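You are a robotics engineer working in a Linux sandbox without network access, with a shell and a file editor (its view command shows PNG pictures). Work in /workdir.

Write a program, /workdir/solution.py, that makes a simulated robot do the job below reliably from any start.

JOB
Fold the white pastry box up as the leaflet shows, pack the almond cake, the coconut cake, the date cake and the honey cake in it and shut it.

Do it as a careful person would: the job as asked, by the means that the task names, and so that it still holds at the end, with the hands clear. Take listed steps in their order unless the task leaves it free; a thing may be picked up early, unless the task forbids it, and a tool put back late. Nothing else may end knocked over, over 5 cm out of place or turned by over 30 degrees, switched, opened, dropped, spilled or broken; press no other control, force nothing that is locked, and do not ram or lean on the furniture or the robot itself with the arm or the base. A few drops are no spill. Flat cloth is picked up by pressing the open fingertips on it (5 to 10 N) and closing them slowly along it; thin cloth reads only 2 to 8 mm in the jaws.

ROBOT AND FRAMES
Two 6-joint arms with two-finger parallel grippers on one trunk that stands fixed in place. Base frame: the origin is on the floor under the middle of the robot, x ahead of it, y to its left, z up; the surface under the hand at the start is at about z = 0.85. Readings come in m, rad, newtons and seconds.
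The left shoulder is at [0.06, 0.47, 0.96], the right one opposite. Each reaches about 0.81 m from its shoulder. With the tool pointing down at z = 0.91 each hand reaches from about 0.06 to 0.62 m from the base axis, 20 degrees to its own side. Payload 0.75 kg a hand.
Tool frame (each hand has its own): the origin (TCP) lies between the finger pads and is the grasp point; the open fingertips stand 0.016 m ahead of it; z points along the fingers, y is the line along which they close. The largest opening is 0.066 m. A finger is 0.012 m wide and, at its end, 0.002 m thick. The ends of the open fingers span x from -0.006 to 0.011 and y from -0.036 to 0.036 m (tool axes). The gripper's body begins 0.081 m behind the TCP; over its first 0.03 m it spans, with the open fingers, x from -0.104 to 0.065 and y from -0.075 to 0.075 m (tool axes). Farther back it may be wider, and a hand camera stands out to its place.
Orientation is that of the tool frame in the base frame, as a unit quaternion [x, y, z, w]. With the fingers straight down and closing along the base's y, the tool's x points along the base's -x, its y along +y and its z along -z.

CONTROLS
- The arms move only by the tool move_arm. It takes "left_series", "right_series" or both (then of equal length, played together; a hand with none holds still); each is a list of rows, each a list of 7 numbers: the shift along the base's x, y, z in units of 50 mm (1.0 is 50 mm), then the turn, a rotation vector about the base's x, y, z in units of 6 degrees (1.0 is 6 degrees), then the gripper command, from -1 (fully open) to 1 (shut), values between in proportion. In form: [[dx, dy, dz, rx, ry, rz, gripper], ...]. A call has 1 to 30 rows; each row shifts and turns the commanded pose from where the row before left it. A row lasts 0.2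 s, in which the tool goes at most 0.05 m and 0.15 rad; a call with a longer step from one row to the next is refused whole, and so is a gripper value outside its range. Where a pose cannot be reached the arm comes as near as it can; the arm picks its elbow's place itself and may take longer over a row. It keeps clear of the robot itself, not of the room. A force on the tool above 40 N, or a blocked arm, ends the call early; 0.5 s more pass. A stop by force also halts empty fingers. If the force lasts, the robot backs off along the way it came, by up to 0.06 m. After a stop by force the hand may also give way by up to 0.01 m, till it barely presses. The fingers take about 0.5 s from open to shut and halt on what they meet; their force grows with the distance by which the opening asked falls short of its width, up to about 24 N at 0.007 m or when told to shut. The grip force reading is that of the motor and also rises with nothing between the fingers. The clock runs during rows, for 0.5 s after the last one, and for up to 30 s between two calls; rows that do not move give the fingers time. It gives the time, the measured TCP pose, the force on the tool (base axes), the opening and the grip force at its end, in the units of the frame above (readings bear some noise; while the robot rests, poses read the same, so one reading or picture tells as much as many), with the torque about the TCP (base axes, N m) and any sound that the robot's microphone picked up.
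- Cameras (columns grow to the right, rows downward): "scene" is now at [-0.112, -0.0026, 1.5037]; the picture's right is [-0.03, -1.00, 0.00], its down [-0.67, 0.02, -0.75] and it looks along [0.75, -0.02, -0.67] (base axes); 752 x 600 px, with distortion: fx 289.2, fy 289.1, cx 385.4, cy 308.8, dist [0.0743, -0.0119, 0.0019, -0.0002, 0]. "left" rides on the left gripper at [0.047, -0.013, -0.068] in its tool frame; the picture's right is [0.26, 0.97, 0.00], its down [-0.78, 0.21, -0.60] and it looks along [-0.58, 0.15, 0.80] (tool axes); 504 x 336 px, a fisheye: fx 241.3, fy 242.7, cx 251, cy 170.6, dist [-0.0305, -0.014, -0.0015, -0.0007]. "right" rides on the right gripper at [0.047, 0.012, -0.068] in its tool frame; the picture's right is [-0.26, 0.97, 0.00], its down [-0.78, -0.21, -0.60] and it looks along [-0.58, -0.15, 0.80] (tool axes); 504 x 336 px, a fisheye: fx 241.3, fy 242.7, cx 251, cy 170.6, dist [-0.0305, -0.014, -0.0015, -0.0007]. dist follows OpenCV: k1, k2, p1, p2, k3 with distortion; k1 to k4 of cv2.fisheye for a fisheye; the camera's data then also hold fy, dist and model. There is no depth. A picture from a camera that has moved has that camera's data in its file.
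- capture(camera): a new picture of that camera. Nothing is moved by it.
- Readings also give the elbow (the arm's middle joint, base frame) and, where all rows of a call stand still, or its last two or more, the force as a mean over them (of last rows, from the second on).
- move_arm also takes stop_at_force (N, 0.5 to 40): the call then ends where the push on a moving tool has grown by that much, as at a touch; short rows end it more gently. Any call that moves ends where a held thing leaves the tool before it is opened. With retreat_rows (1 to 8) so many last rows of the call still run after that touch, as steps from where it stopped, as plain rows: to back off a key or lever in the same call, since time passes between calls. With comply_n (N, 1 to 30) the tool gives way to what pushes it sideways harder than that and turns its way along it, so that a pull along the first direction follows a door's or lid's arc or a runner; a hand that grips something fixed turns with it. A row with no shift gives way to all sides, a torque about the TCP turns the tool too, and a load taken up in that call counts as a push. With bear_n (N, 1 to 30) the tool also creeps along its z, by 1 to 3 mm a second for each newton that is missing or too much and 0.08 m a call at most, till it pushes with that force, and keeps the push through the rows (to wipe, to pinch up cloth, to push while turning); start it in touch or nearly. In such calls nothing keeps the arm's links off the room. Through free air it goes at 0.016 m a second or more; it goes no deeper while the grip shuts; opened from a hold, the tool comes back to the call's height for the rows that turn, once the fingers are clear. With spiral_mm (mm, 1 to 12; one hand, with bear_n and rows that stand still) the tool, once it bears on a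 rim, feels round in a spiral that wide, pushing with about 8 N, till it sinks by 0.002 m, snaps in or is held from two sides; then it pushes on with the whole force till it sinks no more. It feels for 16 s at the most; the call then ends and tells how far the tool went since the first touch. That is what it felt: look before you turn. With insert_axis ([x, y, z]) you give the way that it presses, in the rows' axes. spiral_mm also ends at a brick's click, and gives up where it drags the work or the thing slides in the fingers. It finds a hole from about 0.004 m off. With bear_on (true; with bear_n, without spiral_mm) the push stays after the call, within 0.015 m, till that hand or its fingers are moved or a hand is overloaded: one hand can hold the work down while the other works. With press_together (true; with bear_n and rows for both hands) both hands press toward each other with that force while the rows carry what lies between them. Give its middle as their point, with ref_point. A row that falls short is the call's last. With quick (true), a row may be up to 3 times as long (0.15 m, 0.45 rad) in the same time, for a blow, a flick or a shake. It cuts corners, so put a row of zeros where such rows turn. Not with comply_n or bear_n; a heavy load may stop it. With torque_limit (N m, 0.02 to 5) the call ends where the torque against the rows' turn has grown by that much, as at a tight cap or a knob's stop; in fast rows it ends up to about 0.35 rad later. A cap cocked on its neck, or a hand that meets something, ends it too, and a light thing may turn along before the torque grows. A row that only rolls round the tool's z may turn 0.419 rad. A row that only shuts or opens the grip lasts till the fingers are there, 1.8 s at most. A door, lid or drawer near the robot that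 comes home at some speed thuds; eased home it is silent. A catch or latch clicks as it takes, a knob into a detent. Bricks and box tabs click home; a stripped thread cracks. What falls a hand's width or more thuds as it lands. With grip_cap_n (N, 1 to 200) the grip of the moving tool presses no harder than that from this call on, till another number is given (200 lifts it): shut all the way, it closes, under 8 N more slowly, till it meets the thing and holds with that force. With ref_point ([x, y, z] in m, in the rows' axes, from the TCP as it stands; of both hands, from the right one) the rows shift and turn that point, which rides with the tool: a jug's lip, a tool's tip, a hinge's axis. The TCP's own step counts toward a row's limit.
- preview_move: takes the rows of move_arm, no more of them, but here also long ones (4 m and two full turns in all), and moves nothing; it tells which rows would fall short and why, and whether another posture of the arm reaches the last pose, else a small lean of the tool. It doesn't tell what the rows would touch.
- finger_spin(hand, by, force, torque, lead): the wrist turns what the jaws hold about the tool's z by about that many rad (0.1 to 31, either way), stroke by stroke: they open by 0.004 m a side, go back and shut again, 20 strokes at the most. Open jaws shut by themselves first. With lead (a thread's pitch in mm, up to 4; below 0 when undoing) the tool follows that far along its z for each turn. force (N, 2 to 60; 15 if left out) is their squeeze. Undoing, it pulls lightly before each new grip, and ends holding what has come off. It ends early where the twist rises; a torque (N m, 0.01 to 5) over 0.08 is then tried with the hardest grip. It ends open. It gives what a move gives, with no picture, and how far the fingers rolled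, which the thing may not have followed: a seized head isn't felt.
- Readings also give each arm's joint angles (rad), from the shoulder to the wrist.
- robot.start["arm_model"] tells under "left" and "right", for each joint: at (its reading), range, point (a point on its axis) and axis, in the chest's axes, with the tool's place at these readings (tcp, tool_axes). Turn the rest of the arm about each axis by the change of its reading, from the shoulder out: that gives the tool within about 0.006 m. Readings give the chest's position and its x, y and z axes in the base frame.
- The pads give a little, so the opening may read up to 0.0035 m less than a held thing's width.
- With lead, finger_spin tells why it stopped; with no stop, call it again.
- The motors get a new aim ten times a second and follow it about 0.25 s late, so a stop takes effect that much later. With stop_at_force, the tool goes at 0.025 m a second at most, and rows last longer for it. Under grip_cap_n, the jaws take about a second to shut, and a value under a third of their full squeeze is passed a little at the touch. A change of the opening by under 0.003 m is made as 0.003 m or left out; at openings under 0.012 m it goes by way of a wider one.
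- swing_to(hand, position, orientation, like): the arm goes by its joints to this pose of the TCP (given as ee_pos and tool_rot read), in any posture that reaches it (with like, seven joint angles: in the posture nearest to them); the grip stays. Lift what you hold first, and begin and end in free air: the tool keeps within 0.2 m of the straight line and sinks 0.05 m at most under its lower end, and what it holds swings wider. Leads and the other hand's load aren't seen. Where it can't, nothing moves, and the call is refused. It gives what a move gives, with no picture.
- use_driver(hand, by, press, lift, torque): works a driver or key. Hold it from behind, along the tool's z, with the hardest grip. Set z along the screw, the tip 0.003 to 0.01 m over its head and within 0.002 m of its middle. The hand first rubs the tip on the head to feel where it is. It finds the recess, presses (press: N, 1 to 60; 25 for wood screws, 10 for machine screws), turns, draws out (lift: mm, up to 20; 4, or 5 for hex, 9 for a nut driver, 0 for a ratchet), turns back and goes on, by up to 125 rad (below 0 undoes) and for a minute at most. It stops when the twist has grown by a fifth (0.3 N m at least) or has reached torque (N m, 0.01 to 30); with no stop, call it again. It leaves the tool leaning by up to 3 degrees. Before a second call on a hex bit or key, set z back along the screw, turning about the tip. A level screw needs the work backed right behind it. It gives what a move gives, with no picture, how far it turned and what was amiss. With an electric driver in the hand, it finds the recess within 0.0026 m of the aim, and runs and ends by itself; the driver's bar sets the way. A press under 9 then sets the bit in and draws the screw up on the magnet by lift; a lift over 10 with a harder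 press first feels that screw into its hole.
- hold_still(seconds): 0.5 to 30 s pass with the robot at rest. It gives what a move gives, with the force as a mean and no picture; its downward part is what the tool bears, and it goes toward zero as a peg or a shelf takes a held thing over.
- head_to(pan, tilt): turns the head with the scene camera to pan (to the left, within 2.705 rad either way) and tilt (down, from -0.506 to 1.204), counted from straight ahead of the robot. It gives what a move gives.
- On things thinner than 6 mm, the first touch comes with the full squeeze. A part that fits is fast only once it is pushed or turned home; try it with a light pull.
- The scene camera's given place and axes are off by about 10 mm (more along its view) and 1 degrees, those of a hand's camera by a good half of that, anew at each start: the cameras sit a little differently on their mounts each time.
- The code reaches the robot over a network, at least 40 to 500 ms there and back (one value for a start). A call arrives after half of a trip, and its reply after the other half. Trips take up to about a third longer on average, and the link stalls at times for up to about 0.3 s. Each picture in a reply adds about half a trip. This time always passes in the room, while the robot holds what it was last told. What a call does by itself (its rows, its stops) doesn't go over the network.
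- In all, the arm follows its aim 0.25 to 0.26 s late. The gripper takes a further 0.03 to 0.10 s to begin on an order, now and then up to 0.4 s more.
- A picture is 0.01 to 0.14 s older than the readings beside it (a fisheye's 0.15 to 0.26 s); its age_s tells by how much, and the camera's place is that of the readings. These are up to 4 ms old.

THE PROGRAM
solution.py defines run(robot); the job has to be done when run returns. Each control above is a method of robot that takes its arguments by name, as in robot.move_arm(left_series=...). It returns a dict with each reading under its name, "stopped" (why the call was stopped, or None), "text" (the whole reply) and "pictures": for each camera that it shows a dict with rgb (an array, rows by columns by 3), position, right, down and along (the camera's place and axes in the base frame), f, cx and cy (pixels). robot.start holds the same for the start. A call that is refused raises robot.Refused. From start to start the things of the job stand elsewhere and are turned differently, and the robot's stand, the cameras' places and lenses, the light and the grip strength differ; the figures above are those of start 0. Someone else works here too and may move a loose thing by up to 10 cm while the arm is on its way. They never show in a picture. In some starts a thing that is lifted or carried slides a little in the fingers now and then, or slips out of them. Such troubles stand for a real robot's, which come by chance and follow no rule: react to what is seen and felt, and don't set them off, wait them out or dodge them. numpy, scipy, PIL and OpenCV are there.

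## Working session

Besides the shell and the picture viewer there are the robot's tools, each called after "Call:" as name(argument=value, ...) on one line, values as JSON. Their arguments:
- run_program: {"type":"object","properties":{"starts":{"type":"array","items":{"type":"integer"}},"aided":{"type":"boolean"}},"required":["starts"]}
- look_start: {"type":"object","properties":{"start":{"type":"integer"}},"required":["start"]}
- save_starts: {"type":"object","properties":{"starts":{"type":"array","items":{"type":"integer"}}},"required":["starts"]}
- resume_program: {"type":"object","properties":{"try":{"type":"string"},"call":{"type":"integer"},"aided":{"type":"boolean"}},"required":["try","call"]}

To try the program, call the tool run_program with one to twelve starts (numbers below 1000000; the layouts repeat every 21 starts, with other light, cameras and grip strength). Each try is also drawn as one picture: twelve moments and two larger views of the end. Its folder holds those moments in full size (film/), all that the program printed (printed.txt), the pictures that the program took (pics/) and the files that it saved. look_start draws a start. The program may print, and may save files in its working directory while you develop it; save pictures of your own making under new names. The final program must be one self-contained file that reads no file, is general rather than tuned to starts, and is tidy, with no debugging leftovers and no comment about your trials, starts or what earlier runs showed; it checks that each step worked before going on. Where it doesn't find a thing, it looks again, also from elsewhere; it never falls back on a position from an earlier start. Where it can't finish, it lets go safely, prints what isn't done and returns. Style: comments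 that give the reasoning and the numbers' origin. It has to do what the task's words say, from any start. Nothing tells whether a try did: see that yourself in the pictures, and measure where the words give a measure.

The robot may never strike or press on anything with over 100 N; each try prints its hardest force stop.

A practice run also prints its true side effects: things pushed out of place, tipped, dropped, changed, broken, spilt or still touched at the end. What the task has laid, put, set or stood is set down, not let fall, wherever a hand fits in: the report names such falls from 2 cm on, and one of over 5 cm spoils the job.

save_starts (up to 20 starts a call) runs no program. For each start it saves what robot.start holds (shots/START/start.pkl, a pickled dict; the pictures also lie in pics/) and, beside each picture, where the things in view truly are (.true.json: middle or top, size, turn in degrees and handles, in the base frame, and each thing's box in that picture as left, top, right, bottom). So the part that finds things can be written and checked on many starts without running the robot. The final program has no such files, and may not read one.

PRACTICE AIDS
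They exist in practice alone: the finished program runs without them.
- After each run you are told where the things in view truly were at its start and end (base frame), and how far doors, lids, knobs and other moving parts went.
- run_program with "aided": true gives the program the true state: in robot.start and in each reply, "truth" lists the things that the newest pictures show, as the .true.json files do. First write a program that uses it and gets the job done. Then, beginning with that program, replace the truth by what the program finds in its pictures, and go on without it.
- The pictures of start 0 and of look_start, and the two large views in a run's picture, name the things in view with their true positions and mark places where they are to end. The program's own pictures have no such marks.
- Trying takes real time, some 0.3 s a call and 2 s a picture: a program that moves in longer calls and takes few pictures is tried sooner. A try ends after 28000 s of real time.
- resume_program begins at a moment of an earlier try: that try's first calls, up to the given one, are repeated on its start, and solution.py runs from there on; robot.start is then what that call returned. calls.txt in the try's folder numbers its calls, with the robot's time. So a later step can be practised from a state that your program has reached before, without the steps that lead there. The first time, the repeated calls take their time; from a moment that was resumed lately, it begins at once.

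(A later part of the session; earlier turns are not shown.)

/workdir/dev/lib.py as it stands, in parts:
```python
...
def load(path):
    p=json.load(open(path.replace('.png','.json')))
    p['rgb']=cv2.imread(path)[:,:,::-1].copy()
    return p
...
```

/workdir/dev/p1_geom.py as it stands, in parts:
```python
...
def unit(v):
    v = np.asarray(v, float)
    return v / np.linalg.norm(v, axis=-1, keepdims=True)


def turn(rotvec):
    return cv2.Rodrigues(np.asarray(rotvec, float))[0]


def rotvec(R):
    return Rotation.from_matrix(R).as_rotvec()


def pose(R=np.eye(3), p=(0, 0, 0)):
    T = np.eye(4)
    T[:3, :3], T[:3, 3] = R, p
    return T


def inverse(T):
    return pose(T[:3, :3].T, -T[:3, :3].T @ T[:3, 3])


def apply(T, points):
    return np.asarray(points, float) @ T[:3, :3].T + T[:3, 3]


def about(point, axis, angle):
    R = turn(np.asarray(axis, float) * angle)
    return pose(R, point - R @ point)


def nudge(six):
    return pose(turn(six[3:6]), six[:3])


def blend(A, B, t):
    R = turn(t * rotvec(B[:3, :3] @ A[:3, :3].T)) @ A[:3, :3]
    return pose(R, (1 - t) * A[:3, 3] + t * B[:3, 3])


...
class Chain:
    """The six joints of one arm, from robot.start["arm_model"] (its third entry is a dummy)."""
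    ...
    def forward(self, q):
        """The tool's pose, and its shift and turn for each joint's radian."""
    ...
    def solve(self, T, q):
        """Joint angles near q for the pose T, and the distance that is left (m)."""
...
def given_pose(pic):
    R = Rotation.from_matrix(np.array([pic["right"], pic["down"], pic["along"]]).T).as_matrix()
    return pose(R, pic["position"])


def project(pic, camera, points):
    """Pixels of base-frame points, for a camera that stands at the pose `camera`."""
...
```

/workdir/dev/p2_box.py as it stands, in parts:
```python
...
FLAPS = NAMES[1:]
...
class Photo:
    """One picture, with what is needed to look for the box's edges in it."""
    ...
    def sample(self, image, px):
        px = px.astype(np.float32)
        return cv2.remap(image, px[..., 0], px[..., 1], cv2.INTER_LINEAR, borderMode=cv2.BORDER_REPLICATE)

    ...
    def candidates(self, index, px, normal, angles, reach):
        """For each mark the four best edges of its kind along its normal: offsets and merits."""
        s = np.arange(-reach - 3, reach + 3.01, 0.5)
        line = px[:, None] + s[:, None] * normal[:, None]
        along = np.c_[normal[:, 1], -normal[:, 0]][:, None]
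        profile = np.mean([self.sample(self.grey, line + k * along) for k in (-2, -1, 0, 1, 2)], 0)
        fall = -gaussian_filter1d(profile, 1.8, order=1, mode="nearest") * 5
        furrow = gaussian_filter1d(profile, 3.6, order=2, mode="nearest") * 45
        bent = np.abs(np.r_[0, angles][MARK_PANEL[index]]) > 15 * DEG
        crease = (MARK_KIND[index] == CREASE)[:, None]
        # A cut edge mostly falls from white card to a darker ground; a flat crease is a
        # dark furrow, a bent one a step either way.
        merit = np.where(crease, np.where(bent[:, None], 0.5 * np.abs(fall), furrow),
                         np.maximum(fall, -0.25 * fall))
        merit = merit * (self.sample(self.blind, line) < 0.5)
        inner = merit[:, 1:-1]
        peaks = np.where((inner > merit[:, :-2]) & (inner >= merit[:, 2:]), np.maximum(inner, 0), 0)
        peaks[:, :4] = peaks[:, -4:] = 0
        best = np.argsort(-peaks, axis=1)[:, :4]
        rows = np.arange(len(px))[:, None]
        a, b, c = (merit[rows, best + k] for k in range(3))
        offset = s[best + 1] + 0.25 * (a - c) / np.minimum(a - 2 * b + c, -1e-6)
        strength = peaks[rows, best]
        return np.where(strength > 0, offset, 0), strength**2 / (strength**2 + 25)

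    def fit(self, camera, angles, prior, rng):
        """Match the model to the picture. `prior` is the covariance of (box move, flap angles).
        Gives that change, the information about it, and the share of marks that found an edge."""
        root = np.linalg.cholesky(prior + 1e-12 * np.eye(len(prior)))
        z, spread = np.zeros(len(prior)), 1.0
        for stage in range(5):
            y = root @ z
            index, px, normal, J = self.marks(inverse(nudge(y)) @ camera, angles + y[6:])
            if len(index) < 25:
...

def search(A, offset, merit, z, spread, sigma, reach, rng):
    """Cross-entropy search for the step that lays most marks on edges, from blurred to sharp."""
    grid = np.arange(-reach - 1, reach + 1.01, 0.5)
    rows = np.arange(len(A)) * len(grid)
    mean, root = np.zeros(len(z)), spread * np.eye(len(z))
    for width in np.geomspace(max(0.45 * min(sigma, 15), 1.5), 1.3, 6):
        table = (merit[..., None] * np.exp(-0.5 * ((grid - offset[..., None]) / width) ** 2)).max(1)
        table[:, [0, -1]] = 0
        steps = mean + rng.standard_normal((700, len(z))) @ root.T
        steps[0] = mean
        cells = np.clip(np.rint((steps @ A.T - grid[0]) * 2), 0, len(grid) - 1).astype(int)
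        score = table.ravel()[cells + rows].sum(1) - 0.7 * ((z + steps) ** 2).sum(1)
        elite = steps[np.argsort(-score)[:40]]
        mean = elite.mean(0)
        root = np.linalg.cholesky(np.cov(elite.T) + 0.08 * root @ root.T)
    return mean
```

```bash
cd /workdir; cat > dev/p3_belief.py <<'E'


# ---------------------------------------------------------------- what is known, and how well

TIP = np.array([0.004, 0.0, 0.016])    # the middle between the fingertips, in tool axes


def finger_marks(opening):
    """Points and directions on the three edges that outline each finger for its hand camera."""
    half = opening / 2
    edges = [((0.0086, half + 0.0019, 0.016), (0.206, 0.422, -1), np.linspace(0.003, 0.028, 12)),
             ((-0.001, half - 0.0004, 0.016), (-0.355, 0.095, -1), np.linspace(0.003, 0.045, 14)),
             ((0.0086, half - 0.0004, 0.016), (-1, 0, 0), np.linspace(0.0024, 0.0072, 5))]
    marks = [((np.array(p) + t * np.array(d)) * (1, s, 1), unit(d) * (1, s, 1), (0.006, s * (half + 0.003), -0.004))
             for s in (1, -1) for p, d, ts in edges for t in ts]
    return map(np.array, zip(*marks))


def fit_mount(photo, mount, opening, rng):
    """Shift the camera on its hand till the black fingers lie where the picture shows them."""
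    points, directions, cores = finger_marks(opening)
    pic, shift, sd = photo.pic, np.zeros(3), 0.006
    for reach, spread in ((45, 1), (20, 0.35), (6, 0.1), (3, 0), (3, 0)):
        camera = pose(p=shift) @ mount
        px = project(pic, camera, points)
        along = unit(project(pic, camera, points + 1e-3 * directions) - px)
        normal = np.c_[-along[:, 1], along[:, 0]]
        normal *= np.sign(((px - project(pic, camera, cores)) * normal).sum(1))[:, None]
        A = np.stack([((project(pic, camera, points - 1e-4 * e) - px) * normal).sum(1) for e in (X, Y, Z)], 1) * sd / 1e-4
        s = np.arange(-reach - 3, reach + 3.01, 0.5)
        profile = photo.sample(photo.grey, px[:, None] + s[:, None] * normal[:, None])
        rise = gaussian_filter1d(profile, 1.8, order=1, mode="nearest") * 5 * (np.roll(profile, 5, 1) < 110)
        offset, strength = peaks(rise, s)
        merit = strength**2 / (strength**2 + 400)
        if spread:
            shift = shift + sd * search(A, offset, merit, shift / sd, spread, 15 * spread, reach, rng)
        else:
            w = merit[:, 0] / (1 + offset[:, 0] ** 2)
            shift = shift + sd * np.linalg.solve(A.T @ (w[:, None] * A) + np.eye(3), A.T @ (w * offset[:, 0]))
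    return pose(p=shift) @ mount, w.mean()


class Belief:
    """A Kalman filter over the robot's errors and the box's state, fed with pictures of the box.

    Each arm has fixed errors of its joints' zeros, a smaller part that changes with the
    posture, and a lean of its camera. The head camera has a fixed error of its own."""

    ZERO = {"left": slice(0, 6), "right": slice(6, 12)}
    WANDER = {"left": slice(12, 18), "right": slice(18, 24)}
    LEAN = {"left": slice(24, 30), "right": slice(30, 36), "scene": slice(36, 42)}
    BOX, ANGLES = slice(42, 45), slice(45, 45 + len(FLAPS))
    WANDER_SD = np.array([0.2, 0.2, 0.25, 0.3, 0.35, 0.3]) * DEG

    def __init__(self, start):
        chest = np.array(start["chest position"])
        self.chain = {h: Chain(start["arm_model"][h], chest) for h in HANDS}
        self.mount = {}
        self.q = {h: self.chain[h].at for h in HANDS}
        self.rng = np.random.default_rng(0)
        self.x = np.zeros(45 + len(FLAPS))
        zero, lean = np.array([1.5, 1.2, 1.5, 2.5, 2.5, 2.5]) * DEG, [0.0008] * 3 + [0.006] * 3
        sd = np.r_[zero, zero, self.WANDER_SD, self.WANDER_SD, lean, lean, 0.007, 0.007, 0.012, [DEG] * 3,
                   0.02, 0.02, 0.08, np.full(len(FLAPS), 0.2 * DEG)]
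        self.P = np.diag(sd**2)

    def read(self, reply):
        for h in HANDS:
            q = self.chain[h].solve(read_pose(reply, h), np.array(reply[h + "_joint angles"])[[0, 1, 3, 4, 5, 6]])[0]
            # What changes with the posture is forgotten over about 0.6 rad of travel.
            keep = np.ones(len(self.x))
            keep[self.WANDER[h]] = np.exp(-np.linalg.norm((q - self.q[h]) * (1, 1, 1, 0.6, 0.6, 0.3)) / 0.6)
            self.x *= keep
            self.P *= np.outer(keep, keep)
            self.P[self.WANDER[h], self.WANDER[h]] += np.diag((1 - keep[self.WANDER[h]] ** 2) * self.WANDER_SD**2)
            self.q[h] = q

    def error(self, h, x=None):
        x = self.x if x is None else x
        return x[self.ZERO[h]] + x[self.WANDER[h]]

    def tool(self, h, x=None):
        return self.chain[h].forward(self.q[h] + self.error(h, x))[0]

    def box(self, x=None):
        bx, by, yaw = (self.x if x is None else x)[self.BOX]
        return pose(turn(yaw * Z), (bx, by, TABLE))

    def angles(self):
        return self.x[self.ANGLES].copy()

    def angle(self, flap):
        return self.x[self.ANGLES][FLAPS.index(flap)]

    def camera(self, name, pic, x=None):
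        x = self.x if x is None else x
        if name == "scene":
            return given_pose(pic) @ nudge(x[self.LEAN[name]])
        # The fingers fix the camera but for a turn about their tips.
        return self.tool(name, x) @ pose(p=TIP) @ nudge(x[self.LEAN[name]]) @ pose(p=-TIP) @ self.mount[name]

    def assume(self, where, value, sd):
        """Replace some of the state by a new value that owes nothing to the rest."""
        self.x[where] = value
        self.P[where, :] = self.P[:, where] = 0
        index = np.arange(len(self.x))[where]
        self.P[index, index] = np.square(sd)

    def assume_angle(self, flap, degrees, sd):
        self.assume(self.ANGLES.start + FLAPS.index(flap), degrees * DEG, sd * DEG)

    def doubt_box(self, shift, yaw):
        self.P[self.BOX, self.BOX] += np.diag([shift, shift, yaw * DEG]) ** 2

    def see(self, name, photo, least=0.4):
        """Take in one picture. Gives the share of the marks in sight that met an edge."""
        def relative(x):
            return inverse(self.box(x)) @ self.camera(name, photo.pic, x)

        def change(x):
            D = seen_from @ inverse(relative(x))
            return np.r_[D[:3, 3], rotvec(D[:3, :3]), x[self.ANGLES] - self.x[self.ANGLES]]

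        seen_from = relative(self.x)
        H = np.zeros((6 + len(FLAPS), len(self.x)))
        H[6:, self.ANGLES] = np.eye(len(FLAPS))
        parts = [self.LEAN[name], self.BOX] + ([] if name == "scene" else [self.ZERO[name], self.WANDER[name]])
        for i in np.r_[tuple(parts)]:
            H[:, i] = change(self.x + 1e-5 * np.eye(len(self.x))[i]) / 1e-5
        S = H @ self.P @ H.T + np.diag(np.r_[[0.0004] * 3, [0.003] * 3, np.zeros(len(FLAPS))] ** 2)
        found = photo.fit(seen_from, self.angles(), S, self.rng)
        if found is None:
            return 0.0
        y, information, index, match = found
        if match.mean() >= least:
            K = self.P @ H.T @ np.linalg.inv(S)
            target = y
            for _ in range(3):
                x = self.x + K @ target
                target = y + H @ (x - self.x) - change(x)
            self.x = x
            self.P = self.P - K @ (S - np.linalg.inv(np.linalg.inv(S) + information)) @ K.T
            self.P = (self.P + self.P.T) / 2
        return match.mean()


def read_pose(reply, h):
    return pose(Rotation.from_quat(reply[h + "_tool_rot"]).as_matrix(), reply[h + "_ee_pos"])
E
python3 - <<'E'
s=open('/workdir/dev/p2_box.py').read()
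old=s[s.index("        merit = merit * (self.sample(self.blind, line) < 0.5)"):s.index("    def fit(self")]
s=s.replace(old,"""        offset, strength = peaks(merit * (self.sample(self.blind, line) < 0.5), s)
        return offset, strength**2 / (strength**2 + 25)

""")
s=s.replace("def search(A,",'''def peaks(profiles, s):
    """Places and heights of the four highest peaks in each row, sampled at the offsets s."""
    inner = profiles[:, 1:-1]
    heights = np.where((inner > profiles[:, :-2]) & (inner >= profiles[:, 2:]), np.maximum(inner, 0), 0)
    heights[:, :4] = heights[:, -4:] = 0
    best = np.argsort(-heights, axis=1)[:, :4]
    rows = np.arange(len(profiles))[:, None]
    a, b, c = (profiles[rows, best + k] for k in range(3))
    places = s[best + 1] + 0.25 * (a - c) / np.minimum(a - 2 * b + c, -1e-6)
    return np.where(heights[rows, best] > 0, places, 0), heights[rows, best]


def search(A,''')
open('/workdir/dev/p2_box.py','w').write(s)
E
cat > dev/p4_motion.py <<'E'


# ---------------------------------------------------------------- moving the hands

OPEN = 0.066


class Trouble(Exception):
    """A step cannot be done or did not work."""


def hand_at(tip, z, y):
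    """The tool pose with the fingertips' middle at `tip`, fingers along z, closing along about y."""
    z = unit(z)
    x = unit(np.cross(y, z))
    R = np.array([x, np.cross(z, x), z]).T
    return pose(R, np.asarray(tip, float) - R @ TIP)


class Hands:
    """Moves the hands to true poses (as the belief has them) and takes the pictures."""

    def __init__(self, robot):
        self.robot = robot
        self.reply = robot.start
        self.belief = Belief(robot.start)
        self.belief.read(robot.start)
        self.sent = {h: read_pose(robot.start, h) for h in HANDS}    # the commanded poses
        self.trim = {h: np.zeros(6) for h in HANDS}                  # joints' lead over friction
        self.aim = {h: None for h in HANDS}
        self.gap = {h: OPEN for h in HANDS}

    def note(self, reply):
        self.reply = reply
        self.belief.read(reply)
        return reply

    def tool(self, h):
        return self.belief.tool(h)

    def tip(self, h):
        return apply(self.tool(h), TIP)

    def force(self, h):
        return np.array(self.reply.get(h + "_mean force", self.reply[h + "_ft_force"]))

    def opening(self, h):
        return self.reply[h + "_opening"]

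    def photo(self, name):
        reply = self.note(self.robot.capture(camera=name))
        return Photo(reply["pictures"][name])

    def joints(self, h, poses):
        """True joint angles along the poses, followed on from the present posture."""
        chain, q, out = self.belief.chain[h], self.belief.q[h] + self.belief.error(h), []
        for T in poses:
            q, left = chain.solve(T, q)
            if left > 0.002:
                raise Trouble(f"the {h} hand does not reach {np.round(T[:3, 3], 3)}")
            out.append(q)
        return out

    def line(self, h, goals, step=0.04, swing=0.13):
        """Poses on straight lines through the goals, one for each row."""
        poses, last = [], self.tool(h) if self.aim[h] is None else self.aim[h]
        for goal in goals:
            n = max(np.linalg.norm(goal[:3, 3] - last[:3, 3]) / step,
                    np.linalg.norm(rotvec(goal[:3, :3] @ last[:3, :3].T)) / swing)
            n = max(1, int(np.ceil(n - 1e-6)))
            poses += [blend(last, goal, (k + 1) / n) for k in range(n)]
            last = goal
        return poses

    def rows(self, h, poses, gaps):
        rows, last = [], self.sent[h]
        for q, gap in zip(self.joints(h, poses), gaps):
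            goal = self.belief.chain[h].forward(q - self.belief.error(h) + self.trim[h])[0]
            shift, swing = goal[:3, 3] - last[:3, 3], rotvec(goal[:3, :3] @ last[:3, :3].T)
            n = int(max(np.linalg.norm(shift) / 0.049, np.linalg.norm(swing) / 0.147)) + 1
            rows += [np.r_[shift / 0.05 / n, swing / (6 * DEG) / n, 1 - 2 * gap / OPEN].tolist()] * n
            last = goal
        return rows, last

    def play(self, paths, gaps=None, **options):
        """Send paths ({hand: poses}) in as few calls as may be. Gives the reason of a stop, or None."""
        series, ends = {}, {}
        for h, poses in paths.items():
            wanted = np.broadcast_to((gaps or {}).get(h, self.gap[h]), len(poses))
            series[h], ends[h] = self.rows(h, poses, wanted)
            self.gap[h] = float(wanted[-1])
        n = max(map(len, series.values()))
        for h in series:
            series[h] += [[0.0] * 6 + series[h][-1][6:]] * (n - len(series[h]))
        for i in range(0, n, 30):
            reply = self.note(self.robot.move_arm(**{h + "_series": series[h][i:i + 30] for h in series}, **options))
            if reply["stopped"]:
                break
        for h in series:
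            self.sent[h], self.aim[h] = ends[h], paths[h][-1]
            if reply["stopped"]:
                self.resume(h)
        return reply["stopped"]

    def resume(self, h):
        """After a stop the robot commands the pose that it measures."""
        self.sent[h], self.aim[h], self.trim[h] = read_pose(self.reply, h), None, np.zeros(6)

    def go(self, h, *goals, gap=None, step=0.04, swing=0.13, rest=0, **options):
        poses = self.line(h, goals, step, swing)
        return self.play({h: poses + poses[-1:] * rest}, None if gap is None else {h: gap}, **options)

    def miss(self, h):
        return self.joints(h, [self.aim[h]])[0] - self.belief.error(h) - self.belief.q[h]
E
cat > dev/dbg.py <<'E'


import pickle, os
LOG = []
def things(reply):
    return {t["name"].replace("white pastry box ", ""): t for t in reply.get("truth", [])}
def brief(reply):
    t = things(reply)
    b = t.get("white pastry box")
    s = f"box {b['centre']} {b['yaw']} tilt {b['tilt']} " if b else ""
    return s + " ".join(f"{''.join(w[0] for w in n.split()) if ' ' in n else n}={v['now']:.0f}" for n, v in sorted(t.items()) if "now" in v and abs(v["now"]) > 0.4)
class Spy:
    def __init__(self, robot):
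        self.robot, self.start, self.n, self.Refused = robot, robot.start, 0, robot.Refused
    def __getattr__(self, name):
        def call(**kw):
            r = getattr(self.robot, name)(**kw)
            self.n += 1
            LOG.append((self.n, name, kw, {k: v for k, v in r.items()}))
            return r
        return call
def say(H, what, h=None):
    s = f"[{H.robot.n} t={H.reply['time']:.0f}] {what}"
    if h:
        B = inverse(H.belief.box())
        s += f" tip {np.round(apply(B, H.tip(h)) * 1000, 1)}"
        if H.aim[h] is not None: s += f" aim {np.round(apply(B @ H.aim[h], TIP) * 1000, 1)}"
        s += f" F {np.round(B[:3, :3] @ H.force(h), 1)} op {H.opening(h) * 1000:.1f} gf {H.reply[h + '_finger_force']}"
    extra = [l for l in H.reply["text"].split("\n") if not l.startswith(("left_", "right_", "time", "chest", "head", "left j", "right j", "taken"))]
    print(s, brief(H.reply), extra if extra else "", flush=True)
def save(H, name, extra=None):
    state = {k: v for k, v in H.__dict__.items() if k != "robot"}
    pickle.dump((H.robot.n, state, extra), open(f"{name}.pkl", "wb"))
    print("checkpoint", name, "call", H.robot.n)
def restore(robot, path):
    H = Hands.__new__(Hands)
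    n, state, extra = pickle.load(open(path, "rb"))
    H.__dict__.update(state); H.robot = robot; robot.n = n
    return H, extra
def dump():
    pickle.dump(LOG, open("log.pkl", "wb"))
E
cat > dev/x1.py <<'E'


def tilted(u, v):
    """Fingers down, leaning by these degrees toward +u and +v."""
    return unit([np.tan(u * DEG), np.tan(v * DEG), -1])

def see(H, name, tag=""):
    ph = H.photo(name); b = H.belief
    if name != "scene" and name not in b.mount:
        b.mount[name], w = fit_mount(ph, inverse(read_pose(H.reply, name)) @ given_pose(ph.pic), H.opening(name), b.rng)
        print("mount", w)
    m = b.see(name, ph)
    say(H, f"see {name} {tag} match {m:.2f} est {np.round(b.x[b.BOX] * (1000, 1000, 1 / DEG), 1)} " + (f"err {np.round(b.error(name) / DEG, 1)}" if name != "scene" else ""))

def settle(H, h, n=2):
    for k in range(n):
        miss = H.miss(h)
        print("   miss", np.round(miss / DEG, 2), "trim", np.round(H.trim[h] / DEG, 2), np.round((H.aim[h] - H.tool(h))[:3, 3] * 1000, 1))
        if np.linalg.norm((H.aim[h] - H.tool(h))[:3, 3]) < 0.0012: break
        H.trim[h] = H.trim[h] + miss
        H.go(h, H.aim[h])

def run(robot):
    robot = Spy(robot)
    try: work(robot)
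    finally: dump()

def work(robot):
    H = Hands(robot); b = H.belief
    t = things(robot.start)["white pastry box"]
    b.assume(b.BOX, [t["centre"][0], t["centre"][1], t["yaw"] * DEG], [0.001, 0.001, 0.005])
    def at(u, v, w, z, y): return b.box() @ hand_at((u, v, w), z, y)
    print(b.see("scene", Photo(robot.start["pictures"]["scene"])))
    H.go("left", at(0, -0.04, 0.14, tilted(0, 0), -X)); see(H, "left")
    H.go("left", at(-0.05, 0.0, 0.10, tilted(30, 0), -Y * 1 - X * 0.2)); see(H, "left")
    H.play({"left": H.line("left", [at(-0.15, -0.03, 0.12, tilted(0, 0), -X)]), "right": H.line("right", [at(0.2, -0.05, 0.12, tilted(-20, 0), Y - X)])}); see(H, "right")
    H.go("right", at(0.1, -0.02, 0.09, tilted(-48, 15), Y)); see(H, "right")
    H.go("right", at(0.05, -0.02, 0.05, tilted(-48, 15), Y)); see(H, "right")
    H.go("right", at(0.16, -0.03, 0.14, tilted(-55, 15), Y)); see(H, "right")
    H.go("left", at(-0.11, 0, 0.025, tilted(0, 0), -X)); settle(H, "left"); see(H, "left"); see(H, "right")
    save(H, "c1")
    h = "left"
    # one-handed pinch
    z = tilted(2.6, 0) * (-1, 1, 1)
    for w in (0.008, 0.004, 0.002, 0.0, -0.002, -0.004):
        H.go(h, at(-0.110, 0, w, z, -X), rest=2); say(H, "down", h)
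        if H.force(h)[2] > 7: break
    H.go(h, H.aim[h], gap=0.045, rest=6, grip_cap_n=4); say(H, "pinch", h)
    T = inverse(b.box()) @ H.aim[h]; pivot = apply(T, TIP + (0, -H.opening(h) / 2, 0))
    for a in (10, 20, 30, 40):
        H.go(h, b.box() @ about(pivot, Y, a * DEG) @ T, swing=0.06); say(H, f"lean {a}", h)
        if a in (20, 40): H.photo("right"); say(H, "")
    H.go(h, pose(p=0.07 * Z) @ H.aim[h], gap=OPEN, step=0.02); H.photo("scene"); say(H, "free", h)
E
cat > dev/mk.sh <<'E'
#!/bin/bash
cd /workdir; cat dev/p[0-4]_*.py dev/dbg.py "$@" > solution.py; python3 -m py_compile solution.py; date
E
chmod +x dev/mk.sh
cat > dev/fake.py <<'E'
"""Dry run: an ideal robot without physics, to catch crashes and reach errors."""
import sys,runpy,pickle,json,copy,numpy as np
from scipy.spatial.transform import Rotation as Rot
class Fake:
    class Refused(Exception): pass
    def __init__(s,n):
        s.start=pickle.load(open(f'/workdir/shots/{n}/start.pkl','rb')); s.start['truth']=json.load(open(f'/workdir/shots/{n}/pics/000_scene.true.json'))['things']
        s.r=dict(s.start); s.g=runpy.run_path('/workdir/solution.py'); s.ch={h:s.g['Chain'](s.start['arm_model'][h],np.array(s.start['chest position'])) for h in('left','right')}
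    def move_arm(s,**kw):
        s.r=dict(s.r)
        for h in('left','right'):
            rows=kw.get(h+'_series')
            if not rows: continue
            assert len(rows)<=30
            p=np.array(s.r[h+'_ee_pos']); R=Rot.from_quat(s.r[h+'_tool_rot']); q=np.array(s.r[h+'_joint angles'])[[0,1,3,4,5,6]]
            for r in rows:
                assert np.linalg.norm(r[:3])<=1 and np.linalg.norm(r[3:6])*np.radians(6)<=.15 and -1<=r[6]<=1,r
                p=p+np.array(r[:3])*.05; R=Rot.from_rotvec(np.radians(6)*np.array(r[3:6]))*R; q,e=s.ch[h].solve(s.g['pose'](R.as_matrix(),p),q)
            s.r[h+'_ee_pos']=list(p); s.r[h+'_tool_rot']=list(R.as_quat()); s.r[h+'_joint angles']=list(np.insert(q,2,0)); s.r[h+'_opening']=(1-rows[-1][6])*.033; n=len(rows)
        s.r['time']+=n*.2+.8; s.r['text']=''
        return s.r
    def capture(s,camera):
        r=dict(s.r); p=dict(s.start['pictures'][camera]); 
        if camera!='scene':
            g=s.g; C=g['read_pose'](r,camera)@g['inverse'](g['read_pose'](s.start,camera))@g['given_pose'](p); p['position']=C[:3,3]; p['right'],p['down'],p['along']=C[:3,:3].T; p['rgb']=p['rgb']*0+128
        r['pictures']={camera:p}; return r
    def hold_still(s,seconds): return s.r
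    def head_to(s,**k): return s.r
if __name__=='__main__':
    import os,importlib; os.chdir('/tmp'); sys.path.insert(0,'/workdir'); sol=importlib.import_module('solution')
    f=Fake(int(sys.argv[1]) if len(sys.argv)>1 else 0); sol.run(f)
E
dev/mk.sh dev/x1.py; python3 dev/fake.py 0 | cut -c1-150
```

```text
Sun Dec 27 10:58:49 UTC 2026
0.7629809537984709
mount 0.0
[2 t=2] see left  match 0.00 est [409.9 189.1 -94. ] err [0. 0. 0. 0. 0. 0.] box [0.41, 0.189, 0.851] -94.0 tilt 0  ['']
[4 t=5] see left  match 0.00 est [409.9 189.1 -94. ] err [0. 0. 0. 0. 0. 0.] box [0.41, 0.189, 0.851] -94.0 tilt 0  ['']
mount 0.0
[6 t=8] see right  match 0.00 est [409.9 189.1 -94. ] err [0. 0. 0. 0. 0. 0.] box [0.41, 0.189, 0.851] -94.0 tilt 0  ['']
[8 t=10] see right  match 0.00 est [409.9 189.1 -94. ] err [0. 0. 0. 0. 0. 0.] box [0.41, 0.189, 0.851] -94.0 tilt 0  ['']
[10 t=12] see right  match 0.00 est [409.9 189.1 -94. ] err [0. 0. 0. 0. 0. 0.] box [0.41, 0.189, 0.851] -94.0 tilt 0  ['']
[12 t=13] see right  match 0.00 est [409.9 189.1 -94. ] err [0. 0. 0. 0. 0. 0.] box [0.41, 0.189, 0.851] -94.0 tilt 0  ['']
   miss [0. 0. 0. 0. 0. 0.] trim [0. 0. 0. 0. 0. 0.] [ 0. -0.  0.]
[14 t=15] see left  match 0.00 est [409.9 189.1 -94. ] err [0. 0. 0. 0. 0. 0.] box [0.41, 0.189, 0.851] -94.0 tilt 0  ['']
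[15 t=15] see right  match 0.00 est [409.9 189.1 -94. ] err [0. 0. 0. 0. 0. 0.] box [0.41, 0.189, 0.851] -94.0 tilt 0  ['']
checkpoint c1 call 15
[16 t=16] down tip [-110.   -0.    8.] aim [-110.    0.    8.] F [0.6 0.2 0.1] op 66.0 gf 0.0 box [0.41, 0.189, 0.851] -94.0 tilt 0  ['']
[17 t=17] down tip [-110.   -0.    4.] aim [-110.    0.    4.] F [0.6 0.2 0.1] op 66.0 gf 0.0 box [0.41, 0.189, 0.851] -94.0 tilt 0  ['']
[18 t=19] down tip [-110.   -0.    2.] aim [-110.    0.    2.] F [0.6 0.2 0.1] op 66.0 gf 0.0 box [0.41, 0.189, 0.851] -94.0 tilt 0  ['']
[19 t=20] down tip [-110.   -0.    0.] aim [-110.    0.    0.] F [0.6 0.2 0.1] op 66.0 gf 0.0 box [0.41, 0.189, 0.851] -94.0 tilt 0  ['']
[20 t=22] down tip [-110.   -0.   -2.] aim [-110.    0.   -2.] F [0.6 0.2 0.1] op 66.0 gf 0.0 box [0.41, 0.189, 0.851] -94.0 tilt 0  ['']
[21 t=23] down tip [-110.   -0.   -4.] aim [-110.    0.   -4.] F [0.6 0.2 0.1] op 66.0 gf 0.0 box [0.41, 0.189, 0.851] -94.0 tilt 0  ['']
[22 t=25] pinch tip [-110.   -0.   -4.] aim [-110.    0.   -4.] F [0.6 0.2 0.1] op 45.0 gf 0.0 box [0.41, 0.189, 0.851] -94.0 tilt 0  ['']
[23 t=27] lean 10 tip [-1.095e+02 -0.000e+00 -1.000e-01] aim [-1.095e+02  0.000e+00 -1.000e-01] F [0.6 0.2 0.1] op 45.0 gf 0.0 box [0.41, 0.189, 0.851
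[24 t=28] lean 20 tip [-108.3   -0.     3.6] aim [-108.3    0.     3.6] F [0.6 0.2 0.1] op 45.0 gf 0.0 box [0.41, 0.189, 0.851] -94.0 tilt 0  ['']
[25 t=28]  box [0.41, 0.189, 0.851] -94.0 tilt 0  ['']
[26 t=29] lean 30 tip [-106.5   -0.     7.1] aim [-106.5    0.     7.1] F [0.6 0.2 0.1] op 45.0 gf 0.0 box [0.41, 0.189, 0.851] -94.0 tilt 0  ['']
[27 t=31] lean 40 tip [-104.1   -0.    10.2] aim [-104.1    0.    10.2] F [0.6 0.2 0.1] op 45.0 gf 0.0 box [0.41, 0.189, 0.851] -94.0 tilt 0  ['']
[28 t=31]  box [0.41, 0.189, 0.851] -94.0 tilt 0  ['']
[30 t=32] free tip [-104.1   -0.    80.2] aim [-104.1    0.    80.2] F [0.6 0.2 0.1] op 66.0 gf 0.0 box [0.41, 0.189, 0.851] -94.0 tilt 0  ['']
```

```bash
cd /workdir; python3 - <<'E'
s=open('dev/x1.py').read()
s=s.replace("z = tilted(2.6, 0) * (-1, 1, 1)","z = tilted(2.6, 0)")
s+='''    # two-handed scoop of the right side
    H.go("left", at(0.02, 0, 0.06, tilted(25, 0), -X), gap=0); see(H, "left"); 
    b.doubt_box(0.01, 5); b.assume_angle("left side", things(H.reply).get("left side", {"now": 0})["now"], 3); see(H, "left"); see(H, "right")
    H.go("left", at(0.02, 0, 0.008, tilted(25, 0), -X)); say(H, "over", "left")
    H.go("left", H.aim["left"], rest=5, bear_n=8, bear_on=True); say(H, "hold", "left"); print(H.reply["text"])
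    h = "right"; z = tilted(-45, 12); gap = 0.025
    def scoop(r, a, dw=0):
        T = hand_at((0, 0, 0), z, -X); low = T[:3, 1] * gap / 2
        return at(*(np.array([HALF_U + r * np.cos(a * DEG), 0, 0.0014 + r * np.sin(a * DEG) + dw]) + low), z, -X)
    H.go(h, scoop(0.058, 0, 0.02), gap=gap); settle(H, h); see(H, h)
    for dw in (0.005, 0.002, 0, -0.002, -0.004):
        H.go(h, scoop(0.056, 0, dw), rest=2); say(H, "down", h)
        if H.force(h)[2] > 5: break
    for r in (0.048, 0.044, 0.040):
        H.go(h, scoop(r, 0, dw), rest=2); say(H, "in", h)
    see(H, h)
    for a in (10, 20, 35):
        H.go(h, scoop(0.039, a), rest=2, step=0.005); say(H, f"arc {a}", h)
    H.photo(h); say(H, "")
    for top in (60, 90, 110, 130):
        H.go(h, *[scoop(0.033, a) for a in range(45, top + 1, 5)], rest=2); say(H, f"arc {top}", h)
        if top == 110: H.photo(h); say(H, "")
        H.go(h, scoop(0.036, 40), scoop(0.04, 15)); say(H, f"released", h)
    H.note(H.robot.hold_still(seconds=5)); H.photo(h); H.photo("scene"); say(H, "later")
'''
open('dev/x1.py','w').write(s)
E
dev/mk.sh dev/x1.py; python3 dev/fake.py 0 | cut -c1-110 | tail -8
```

```text
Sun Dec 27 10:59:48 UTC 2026
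[54 t=65] arc 90 tip [77.6 -1.8 42.9] aim [77.6 -1.8 42.9] F [-0.7  0.8  0.1] op 25.0 gf 0.1 box [0.41, 0.189,
[55 t=66] released tip [116.2  -1.8  20.3] aim [116.2  -1.8  20.3] F [-0.7  0.8  0.1] op 25.0 gf 0.1 box [0.41
[56 t=70] arc 110 tip [66.3 -1.8 41. ] aim [66.3 -1.8 41. ] F [-0.7  0.8  0.1] op 25.0 gf 0.1 box [0.41, 0.189
[57 t=70]  box [0.41, 0.189, 0.851] -94.0 tilt 0  ['']
[58 t=71] released tip [116.2  -1.8  20.3] aim [116.2  -1.8  20.3] F [-0.7  0.8  0.1] op 25.0 gf 0.1 box [0.41
[59 t=76] arc 130 tip [56.4 -1.8 35.2] aim [56.4 -1.8 35.2] F [-0.7  0.8  0.1] op 25.0 gf 0.1 box [0.41, 0.189
[60 t=77] released tip [116.2  -1.8  20.3] aim [116.2  -1.8  20.3] F [-0.7  0.8  0.1] op 25.0 gf 0.1 box [0.41
[63 t=77] later box [0.41, 0.189, 0.851] -94.0 tilt 0  ['']
```

Call:
run_program(starts=[0], aided=true)

```text
start 0: the program crashed; ended at 2 s after 2 calls; force stops 0; side effects: none; picture: runs/005_start0/film.png
truly, at the start (base frame, m): white pastry box middle [0.41, 0.189, 0.851], turned -94.0 degrees; almond cake middle [0.371, -0.217, 0.864], turned -14.0 degrees; white pastry box inside top [0.412, 0.189, 0.853], turned -94.0 degrees; coconut cake middle [0.443, -0.173, 0.864], turned -104.0 degrees; date cake middle [0.327, -0.145, 0.863], turned -104.0 degrees; honey cake middle [0.399, -0.101, 0.863], turned -14.0 degrees; white pastry box right front ear middle [0.301, 0.088, 0.851], turned to -0.0 degrees (shut 90.0, open 0.0); cake salver middle [0.385, -0.159, 0.853], turned -59.0 degrees; white pastry box wall top middle [0.285, 0.198, 0.851], turned to -0.0 degrees (shut 90.0, open 0.0); white pastry box inner wall middle [0.26, 0.2, 0.851], turned to -0.0 degrees (shut 90.0, open 0.0); white pastry box front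 wall middle [0.311, 0.196, 0.851], turned to -0.0 degrees (shut 90.0, open 0.0); white pastry box right side middle [0.402, 0.08, 0.851], turned to 0.0 degrees (shut 90.0, open 0.0); white pastry box left front ear middle [0.316, 0.305, 0.851], turned to -0.0 degrees (shut 90.0, open 0.0); white pastry box right back ear middle [0.5, 0.073, 0.851], turned to 0.0 degrees (shut 90.0, open 0.0); white pastry box left side middle [0.418, 0.298, 0.851], turned to 0.0 degrees (shut 90.0, open 0.0); white pastry box back wall middle [0.509, 0.182, 0.851], turned to -0.0 degrees (shut 90.0, open 0.0)
truly, at the end (base frame, m): white pastry box middle [0.41, 0.189, 0.851], turned -94.0 degrees; almond cake middle [0.371, -0.217, 0.864], turned -14.0 degrees; white pastry box inside top [0.412, 0.189, 0.853], turned -94.0 degrees; coconut cake middle [0.443, -0.173, 0.864], turned -104.0 degrees; date cake middle [0.327, -0.145, 0.863], turned -104.0 degrees; honey cake middle [0.399, -0.101, 0.863], turned -14.0 degrees; white pastry box front wall middle [0.311, 0.196, 0.851], turned to -0.0 degrees (shut 90.0, open 0.0); white pastry box wall top middle [0.285, 0.198, 0.851], turned to -0.0 degrees (shut 90.0, open 0.0); white pastry box right side middle [0.402, 0.08, 0.851], turned to 0.0 degrees (shut 90.0, open 0.0); white pastry box inner wall middle [0.26, 0.2, 0.851], turned to -0.0 degrees (shut 90.0, open 0.0); white pastry box left side middle [0.418, 0.298, 0.851], turned to 0.0 degrees (shut 90.0, open 0.0); white pastry box right front ear middle [0.301, 0.088, 0.851], turned to -0.0 degrees (shut 90.0, open 0.0); white pastry box back wall middle [0.509, 0.182, 0.851], turned to -0.0 degrees (shut 90.0, open 0.0); white pastry box left front ear middle [0.316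, 0.305, 0.851], turned to -0.0 degrees (shut 90.0, open 0.0); cake salver middle [0.385, -0.159, 0.853], turned -59.0 degrees; white pastry box right back ear middle [0.5, 0.073, 0.851], turned to 0.0 degrees (shut 90.0, open 0.0)
truly, parts that move: white pastry box right front ear turns from 90 (shut) to 0 (open) degrees: -0 at the start, -0 to -0 on the way, -0 at the end; white pastry box wall top turns from 90 (shut) to 0 (open) degrees: -0 at the start, -0 to -0 on the way, -0 at the end; white pastry box inner wall turns from 90 (shut) to 0 (open) degrees: -0 at the start, -0 to -0 on the way, -0 at the end; white pastry box front wall turns from 90 (shut) to 0 (open) degrees: -0 at the start, -0 to -0 on the way, -0 at the end; white pastry box right side turns from 90 (shut) to 0 (open) degrees: 0 at the start, 0 to 0 on the way, 0 at the end; white pastry box left front ear turns from 90 (shut) to 0 (open) degrees: -0 at the start, -0 to -0 on the way, -0 at the end; white pastry box right back ear turns from 90 (shut) to 0 (open) degrees: 0 at the start, 0 to 0 on the way, 0 at the end; white pastry box left side turns from 90 (shut) to 0 (open) degrees: 0 at the start, 0 to 0 on the way, 0 at the end
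0.7629809537984709
Traceback (most recent call last):
  File "solution.py", line 707, in run
    try: work(robot)
         ~~~~^^^^^^^
  File "solution.py", line 716, in work
    H.go("left", at(0, -0.04, 0.14, tilted(0, 0), -X)); see(H, "left")
                                                        ~~~^^^^^^^^^^^
  File "solution.py", line 690, in see
    ph = H.photo(name); b = H.belief
  File "solution.py", line 578, in photo
    reply = self.note(self.robot.capture(camera=name))
  File "solution.py", line 562, in note
    self.belief.read(reply)
    ~~~~~~~~~~~~~~~~^^^^^^^
  File "solution.py", line 448, in read
    q = self.chain[h].solve(read_pose(reply, h), np.array(reply[h + "_joint angles"])[[0, 1, 3, 4, 5, 6]])[0]
                            ~~~~~~~~~^^^^^^^^^^
  File "solution.py", line 527, in read_pose
    return pose(Rotation.from_quat(reply[h + "_tool_rot"]).as_matrix(), reply[h + "_ee_pos"])
                                   ~~~~~^^^^^^^^^^^^^^^^^
KeyError: 'left_tool_rot'
```

```bash
cd /workdir; d=$(ls -d runs/*|tail -1); ls $d; cut -c1-250 $d/printed.txt | sed 's/box \[0.41, 0.189, 0.851\] -94.0 tilt 0//'
```

```text
calls.txt
film
film.png
log.pkl
pics
printed.txt
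solution.py
0.7629809537984709
Traceback (most recent call last):
  File "solution.py", line 707, in run
    try: work(robot)
         ~~~~^^^^^^^
  File "solution.py", line 716, in work
    H.go("left", at(0, -0.04, 0.14, tilted(0, 0), -X)); see(H, "left")
                                                        ~~~^^^^^^^^^^^
  File "solution.py", line 690, in see
    ph = H.photo(name); b = H.belief
  File "solution.py", line 578, in photo
    reply = self.note(self.robot.capture(camera=name))
  File "solution.py", line 562, in note
    self.belief.read(reply)
    ~~~~~~~~~~~~~~~~^^^^^^^
  File "solution.py", line 448, in read
    q = self.chain[h].solve(read_pose(reply, h), np.array(reply[h + "_joint angles"])[[0, 1, 3, 4, 5, 6]])[0]
                            ~~~~~~~~~^^^^^^^^^^
  File "solution.py", line 527, in read_pose
    return pose(Rotation.from_quat(reply[h + "_tool_rot"]).as_matrix(), reply[h + "_ee_pos"])
                                   ~~~~~^^^^^^^^^^^^^^^^^
KeyError: 'left_tool_rot'
```

```bash
cd /workdir; python3 - <<'E'
import pickle
L=pickle.load(open('runs/005_start0/log.pkl','rb'))
for n,name,kw,r in L: print(n,name,list(r))
s=open('dev/p3_belief.py').read()
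s=s.replace('''    def read(self, reply):
        for h in HANDS:
            q = self.chain[h].solve(read_pose(reply, h), np.array(reply[h + "_joint angles"])[[0, 1, 3, 4, 5, 6]])[0]
            # What changes with the posture is forgotten over about 0.6 rad of travel.
            keep = np.ones(len(self.x))
            keep[self.WANDER[h]] = np.exp(-np.linalg.norm((q - self.q[h]) * (1, 1, 1, 0.6, 0.6, 0.3)) / 0.6)
            self.x *= keep
            self.P *= np.outer(keep, keep)
            self.P[self.WANDER[h], self.WANDER[h]] += np.diag((1 - keep[self.WANDER[h]] ** 2) * self.WANDER_SD**2)
            self.q[h] = q
''','''    def read(self, h, tool, near):
        """Take in a hand's pose as the motors read it."""
        q = self.chain[h].solve(tool, near)[0]
        # What changes with the posture is forgotten over about 0.6 rad of travel.
        keep = np.ones(len(self.x))
        keep[self.WANDER[h]] = np.exp(-np.linalg.norm((q - self.q[h]) * (1, 1, 1, 0.6, 0.6, 0.3)) / 0.6)
        self.x *= keep
        self.P *= np.outer(keep, keep)
        self.P[self.WANDER[h], self.WANDER[h]] += np.diag((1 - keep[self.WANDER[h]] ** 2) * self.WANDER_SD**2)
        self.q[h] = q
''').replace("        self.mount = {}\n",'''        self.given_mount = {h: inverse(read_pose(start, h)) @ given_pose(start["pictures"][h]) for h in HANDS}
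        self.mount = {}
''')
open('dev/p3_belief.py','w').write(s)
s=open('dev/p4_motion.py').read()
s=s.replace("        self.reply = robot.start\n","").replace("self.belief.read(robot.start)","self.note(robot.start)")
s=s.replace("        self.belief.read(reply)\n",'''        for h in HANDS:
            self.belief.read(h, read_pose(reply, h), np.array(reply[h + "_joint angles"])[[0, 1, 3, 4, 5, 6]])
''')
s=s.replace('''        reply = self.note(self.robot.capture(camera=name))
        return Photo(reply["pictures"][name])
''','''        pic = self.robot.capture(camera=name)["pictures"][name]
        if name in HANDS:    # the hand may have crept since its last reading
            self.belief.read(name, given_pose(pic) @ inverse(self.belief.given_mount[name]), self.belief.q[name])
        return Photo(pic)
''')
open('dev/p4_motion.py','w').write(s)
s=open('dev/x1.py').read()
s=s.replace("inverse(read_pose(H.reply, name)) @ given_pose(ph.pic)","b.given_mount[name]").replace("things(H.reply)","things(LOG[-1][3])")
open('dev/x1.py','w').write(s)
s=open('dev/dbg.py').read()
s=s.replace("brief(H.reply)","brief(LOG[-1][3] if LOG else H.reply)")
open('dev/dbg.py','w').write(s)
s=open('dev/fake.py').read()
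s=s.replace("r['pictures']={camera:p}; return r","return {'pictures':{camera:p},'text':'','stopped':None,'truth':r['truth']}")
open('dev/fake.py','w').write(s)
E
dev/mk.sh dev/x1.py; python3 dev/fake.py 0 | cut -c1-110 | tail -2
```

```text
1 move_arm ['stopped', 'text', 'time', 'left_ee_pos', 'left_tool_rot', 'left_ft_force', 'left_moment', 'left_opening', 'left_finger_force', 'left_joint angles', 'left_elbow', 'right_ee_pos', 'right_tool_rot', 'right_ft_force', 'right_moment', 'right_opening', 'right_finger_force', 'right_joint angles', 'right_elbow', "left joints allow a turn about the tool's z of", 'chest position', 'chest axes', 'head pan, tilt', 'truth', 'pictures']
2 capture ['stopped', 'text', 'taken', 'truth', 'pictures']
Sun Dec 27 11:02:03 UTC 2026
[60 t=77] released tip [116.2  -1.8  20.3] aim [116.2  -1.8  20.3] F [-0.7  0.8  0.1] op 25.0 gf 0.1 box [0.41
[63 t=77] later box [0.41, 0.189, 0.851] -94.0 tilt 0  ['']
```

Call:
run_program(starts=[0], aided=true)

```text
start 0: the program crashed; ended at 20 s after 17 calls; force stops 0; side effects: none; picture: runs/006_start0/film.png
truly, at the start (base frame, m): white pastry box middle [0.41, 0.189, 0.851], turned -94.0 degrees; almond cake middle [0.371, -0.217, 0.864], turned -14.0 degrees; white pastry box inside top [0.412, 0.189, 0.853], turned -94.0 degrees; coconut cake middle [0.443, -0.173, 0.864], turned -104.0 degrees; date cake middle [0.327, -0.145, 0.863], turned -104.0 degrees; honey cake middle [0.399, -0.101, 0.863], turned -14.0 degrees; white pastry box right front ear middle [0.301, 0.088, 0.851], turned to -0.0 degrees (shut 90.0, open 0.0); cake salver middle [0.385, -0.159, 0.853], turned -59.0 degrees; white pastry box wall top middle [0.285, 0.198, 0.851], turned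 to -0.0 degrees (shut 90.0, open 0.0); white pastry box inner wall middle [0.26, 0.2, 0.851], turned to -0.0 degrees (shut 90.0, open 0.0); white pastry box front wall middle [0.311, 0.196, 0.851], turned to -0.0 degrees (shut 90.0, open 0.0); white pastry box right side middle [0.402, 0.08, 0.851], turned to 0.0 degrees (shut 90.0, open 0.0); white pastry box left front ear middle [0.316, 0.305, 0.851], turned to -0.0 degrees (shut 90.0, open 0.0); white pastry box right back ear middle [0.5, 0.073, 0.851], turned to 0.0 degrees (shut 90.0, open 0.0); white pastry box left side middle [0.418, 0.298, 0.851], turned to 0.0 degrees (shut 90.0, open 0.0); white pastry box back wall middle [0.509, 0.182, 0.851], turned to -0.0 degrees (shut 90.0, open 0.0)
truly, at the end (base frame, m): white pastry box middle [0.41, 0.189, 0.851], turned -94.0 degrees; almond cake middle [0.371, -0.217, 0.864], turned -14.0 degrees; white pastry box inside top [0.412, 0.189, 0.853], turned -94.0 degrees; coconut cake middle [0.443, -0.173, 0.864], turned -104.0 degrees; date cake middle [0.327, -0.145, 0.863], turned -104.0 degrees; honey cake middle [0.399, -0.101, 0.863], turned -14.0 degrees; white pastry box left side middle [0.418, 0.298, 0.851], turned to 0.0 degrees (shut 90.0, open 0.0); white pastry box left back ear middle [0.516, 0.291, 0.851], turned to 0.0 degrees (shut 90.0, open 0.0); white pastry box left front ear middle [0.316, 0.305, 0.851], turned to -0.0 degrees (shut 90.0, open 0.0); white pastry box right side middle [0.402, 0.08, 0.851], turned to 0.0 degrees (shut 90.0, open 0.0); white pastry box back wall middle [0.509, 0.182, 0.851], turned to -0.0 degrees (shut 90.0, open 0.0); white pastry box front wall middle [0.311, 0.196, 0.851], turned to -0.0 degrees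 (shut 90.0, open 0.0); white pastry box right front ear middle [0.301, 0.088, 0.851], turned to -0.0 degrees (shut 90.0, open 0.0); white pastry box wall top middle [0.285, 0.198, 0.851], turned to -0.0 degrees (shut 90.0, open 0.0); white pastry box inner wall middle [0.26, 0.2, 0.851], turned to -0.0 degrees (shut 90.0, open 0.0); white pastry box right back ear middle [0.5, 0.073, 0.851], turned to 0.0 degrees (shut 90.0, open 0.0)
truly, parts that move: white pastry box right front ear turns from 90 (shut) to 0 (open) degrees: -0 at the start, -0 to -0 on the way, -0 at the end; white pastry box wall top turns from 90 (shut) to 0 (open) degrees: -0 at the start, -0 to -0 on the way, -0 at the end; white pastry box inner wall turns from 90 (shut) to 0 (open) degrees: -0 at the start, -0 to -0 on the way, -0 at the end; white pastry box front wall turns from 90 (shut) to 0 (open) degrees: -0 at the start, -0 to -0 on the way, -0 at the end; white pastry box right side turns from 90 (shut) to 0 (open) degrees: 0 at the start, 0 to 0 on the way, 0 at the end; white pastry box left front ear turns from 90 (shut) to 0 (open) degrees: -0 at the start, -0 to -0 on the way, -0 at the end; white pastry box right back ear turns from 90 (shut) to 0 (open) degrees: 0 at the start, 0 to 0 on the way, 0 at the end; white pastry box left side turns from 90 (shut) to 0 (open) degrees: 0 at the start, 0 to 0 on the way, 0 at the end
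0.7629809537984709
mount 0.9528881903543044
[2 t=2] see left  match 0.86 est [410.  189.2 -94. ] err [ 2.   0.  -0.2 -3.3 -1.3 -1.9] box [0.41, 0.189, 0.851] -94.0 tilt 0  
[4 t=6] see left  match 0.79 est [410.2 189.3 -94.1] err [ 2.1 -0.3 -0.  -3.8 -1.5 -2.3] box [0.41, 0.189, 0.851] -94.0 tilt 0  
mount 0.7042169666153599
[6 t=10] see right  match 0.79 est [410.2 189.3 -94.1] err [-0.5  0.   0.1  0.   0.5  1.9] box [0.41, 0.189, 0.851] -94.0 tilt 0  
[8 t=12] see right  match 0.80 est [410.1 189.3 -94.2] err [-0.1 -0.2 -0.1 -0.2  1.2  2.3] box [0.41, 0.189, 0.851] -94.0 tilt 0  
[10 t=14] see right  match 0.79 est [410.2 189.5 -94.3] err [-0.  -0.4  0.1 -0.1  1.2  2.6] box [0.41, 0.189, 0.851] -94.0 tilt 0  
[12 t=16] see right  match 0.83 est [410.2 189.5 -94.3] err [-0.1 -0.1 -0.1 -0.3  0.8  2.4] box [0.41, 0.189, 0.851] -94.0 tilt 0  
   miss [ 0.29  1.5  -0.78 -0.79 -0.14  0.7 ] trim [0. 0. 0. 0. 0. 0.] [ 3.3 -1.1 -6.9]
   miss [ 0.24 -0.06 -0.84 -0.34  0.19  0.27] trim [ 0.29  1.5  -0.78 -0.79 -0.14  0.7 ] [ 3.8 -2.5  4.3]
[16 t=19] see left  match 0.86 est [410.2 189.8 -94.4] err [ 1.8 -0.6  0.5 -3.4 -1.  -2.4] box [0.41, 0.189, 0.851] -94.0 tilt 0  
[17 t=19] see right  match 0.82 est [410.2 189.7 -94.4] err [-0.1 -0.1  0.  -0.3  0.9  2.6] box [0.41, 0.189, 0.851] -94.0 tilt 0  
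Traceback (most recent call last):
  File "solution.py", line 710, in run
    try: work(robot)
         ~~~~^^^^^^^
  File "solution.py", line 726, in work
    save(H, "c1")
    ~~~~^^^^^^^^^
  File "solution.py", line 677, in save
    pickle.dump((H.robot.n, state, extra), open(f"{name}.pkl", "wb"))
    ~~~~~~~~~~~^^^^^^^^^^^^^^^^^^^^^^^^^^^^^^^^^^^^^^^^^^^^^^^^^^^^^^
_pickle.PicklingError: Can't pickle <class '<run_path>.Belief'>: import of module '<run_path>' failed
```

```bash
cd /workdir; d=$(ls -d runs/*|tail -1); cut -c1-250 $d/printed.txt | sed 's/box \[0.41, 0.189, 0.851\] -94.0 tilt 0//'
```

```text
0.7629809537984709
mount 0.9528881903543044
[2 t=2] see left  match 0.86 est [410.  189.2 -94. ] err [ 2.   0.  -0.2 -3.3 -1.3 -1.9]   
[4 t=6] see left  match 0.79 est [410.2 189.3 -94.1] err [ 2.1 -0.3 -0.  -3.8 -1.5 -2.3]   
mount 0.7042169666153599
[6 t=10] see right  match 0.79 est [410.2 189.3 -94.1] err [-0.5  0.   0.1  0.   0.5  1.9]   
[8 t=12] see right  match 0.80 est [410.1 189.3 -94.2] err [-0.1 -0.2 -0.1 -0.2  1.2  2.3]   
[10 t=14] see right  match 0.79 est [410.2 189.5 -94.3] err [-0.  -0.4  0.1 -0.1  1.2  2.6]   
[12 t=16] see right  match 0.83 est [410.2 189.5 -94.3] err [-0.1 -0.1 -0.1 -0.3  0.8  2.4]   
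   miss [ 0.29  1.5  -0.78 -0.79 -0.14  0.7 ] trim [0. 0. 0. 0. 0. 0.] [ 3.3 -1.1 -6.9]
   miss [ 0.24 -0.06 -0.84 -0.34  0.19  0.27] trim [ 0.29  1.5  -0.78 -0.79 -0.14  0.7 ] [ 3.8 -2.5  4.3]
[16 t=19] see left  match 0.86 est [410.2 189.8 -94.4] err [ 1.8 -0.6  0.5 -3.4 -1.  -2.4]   
[17 t=19] see right  match 0.82 est [410.2 189.7 -94.4] err [-0.1 -0.1  0.  -0.3  0.9  2.6]   
Traceback (most recent call last):
  File "solution.py", line 710, in run
    try: work(robot)
         ~~~~^^^^^^^
  File "solution.py", line 726, in work
    save(H, "c1")
    ~~~~^^^^^^^^^
  File "solution.py", line 677, in save
    pickle.dump((H.robot.n, state, extra), open(f"{name}.pkl", "wb"))
    ~~~~~~~~~~~^^^^^^^^^^^^^^^^^^^^^^^^^^^^^^^^^^^^^^^^^^^^^^^^^^^^^^
_pickle.PicklingError: Can't pickle <class '<run_path>.Belief'>: import of module '<run_path>' failed
```

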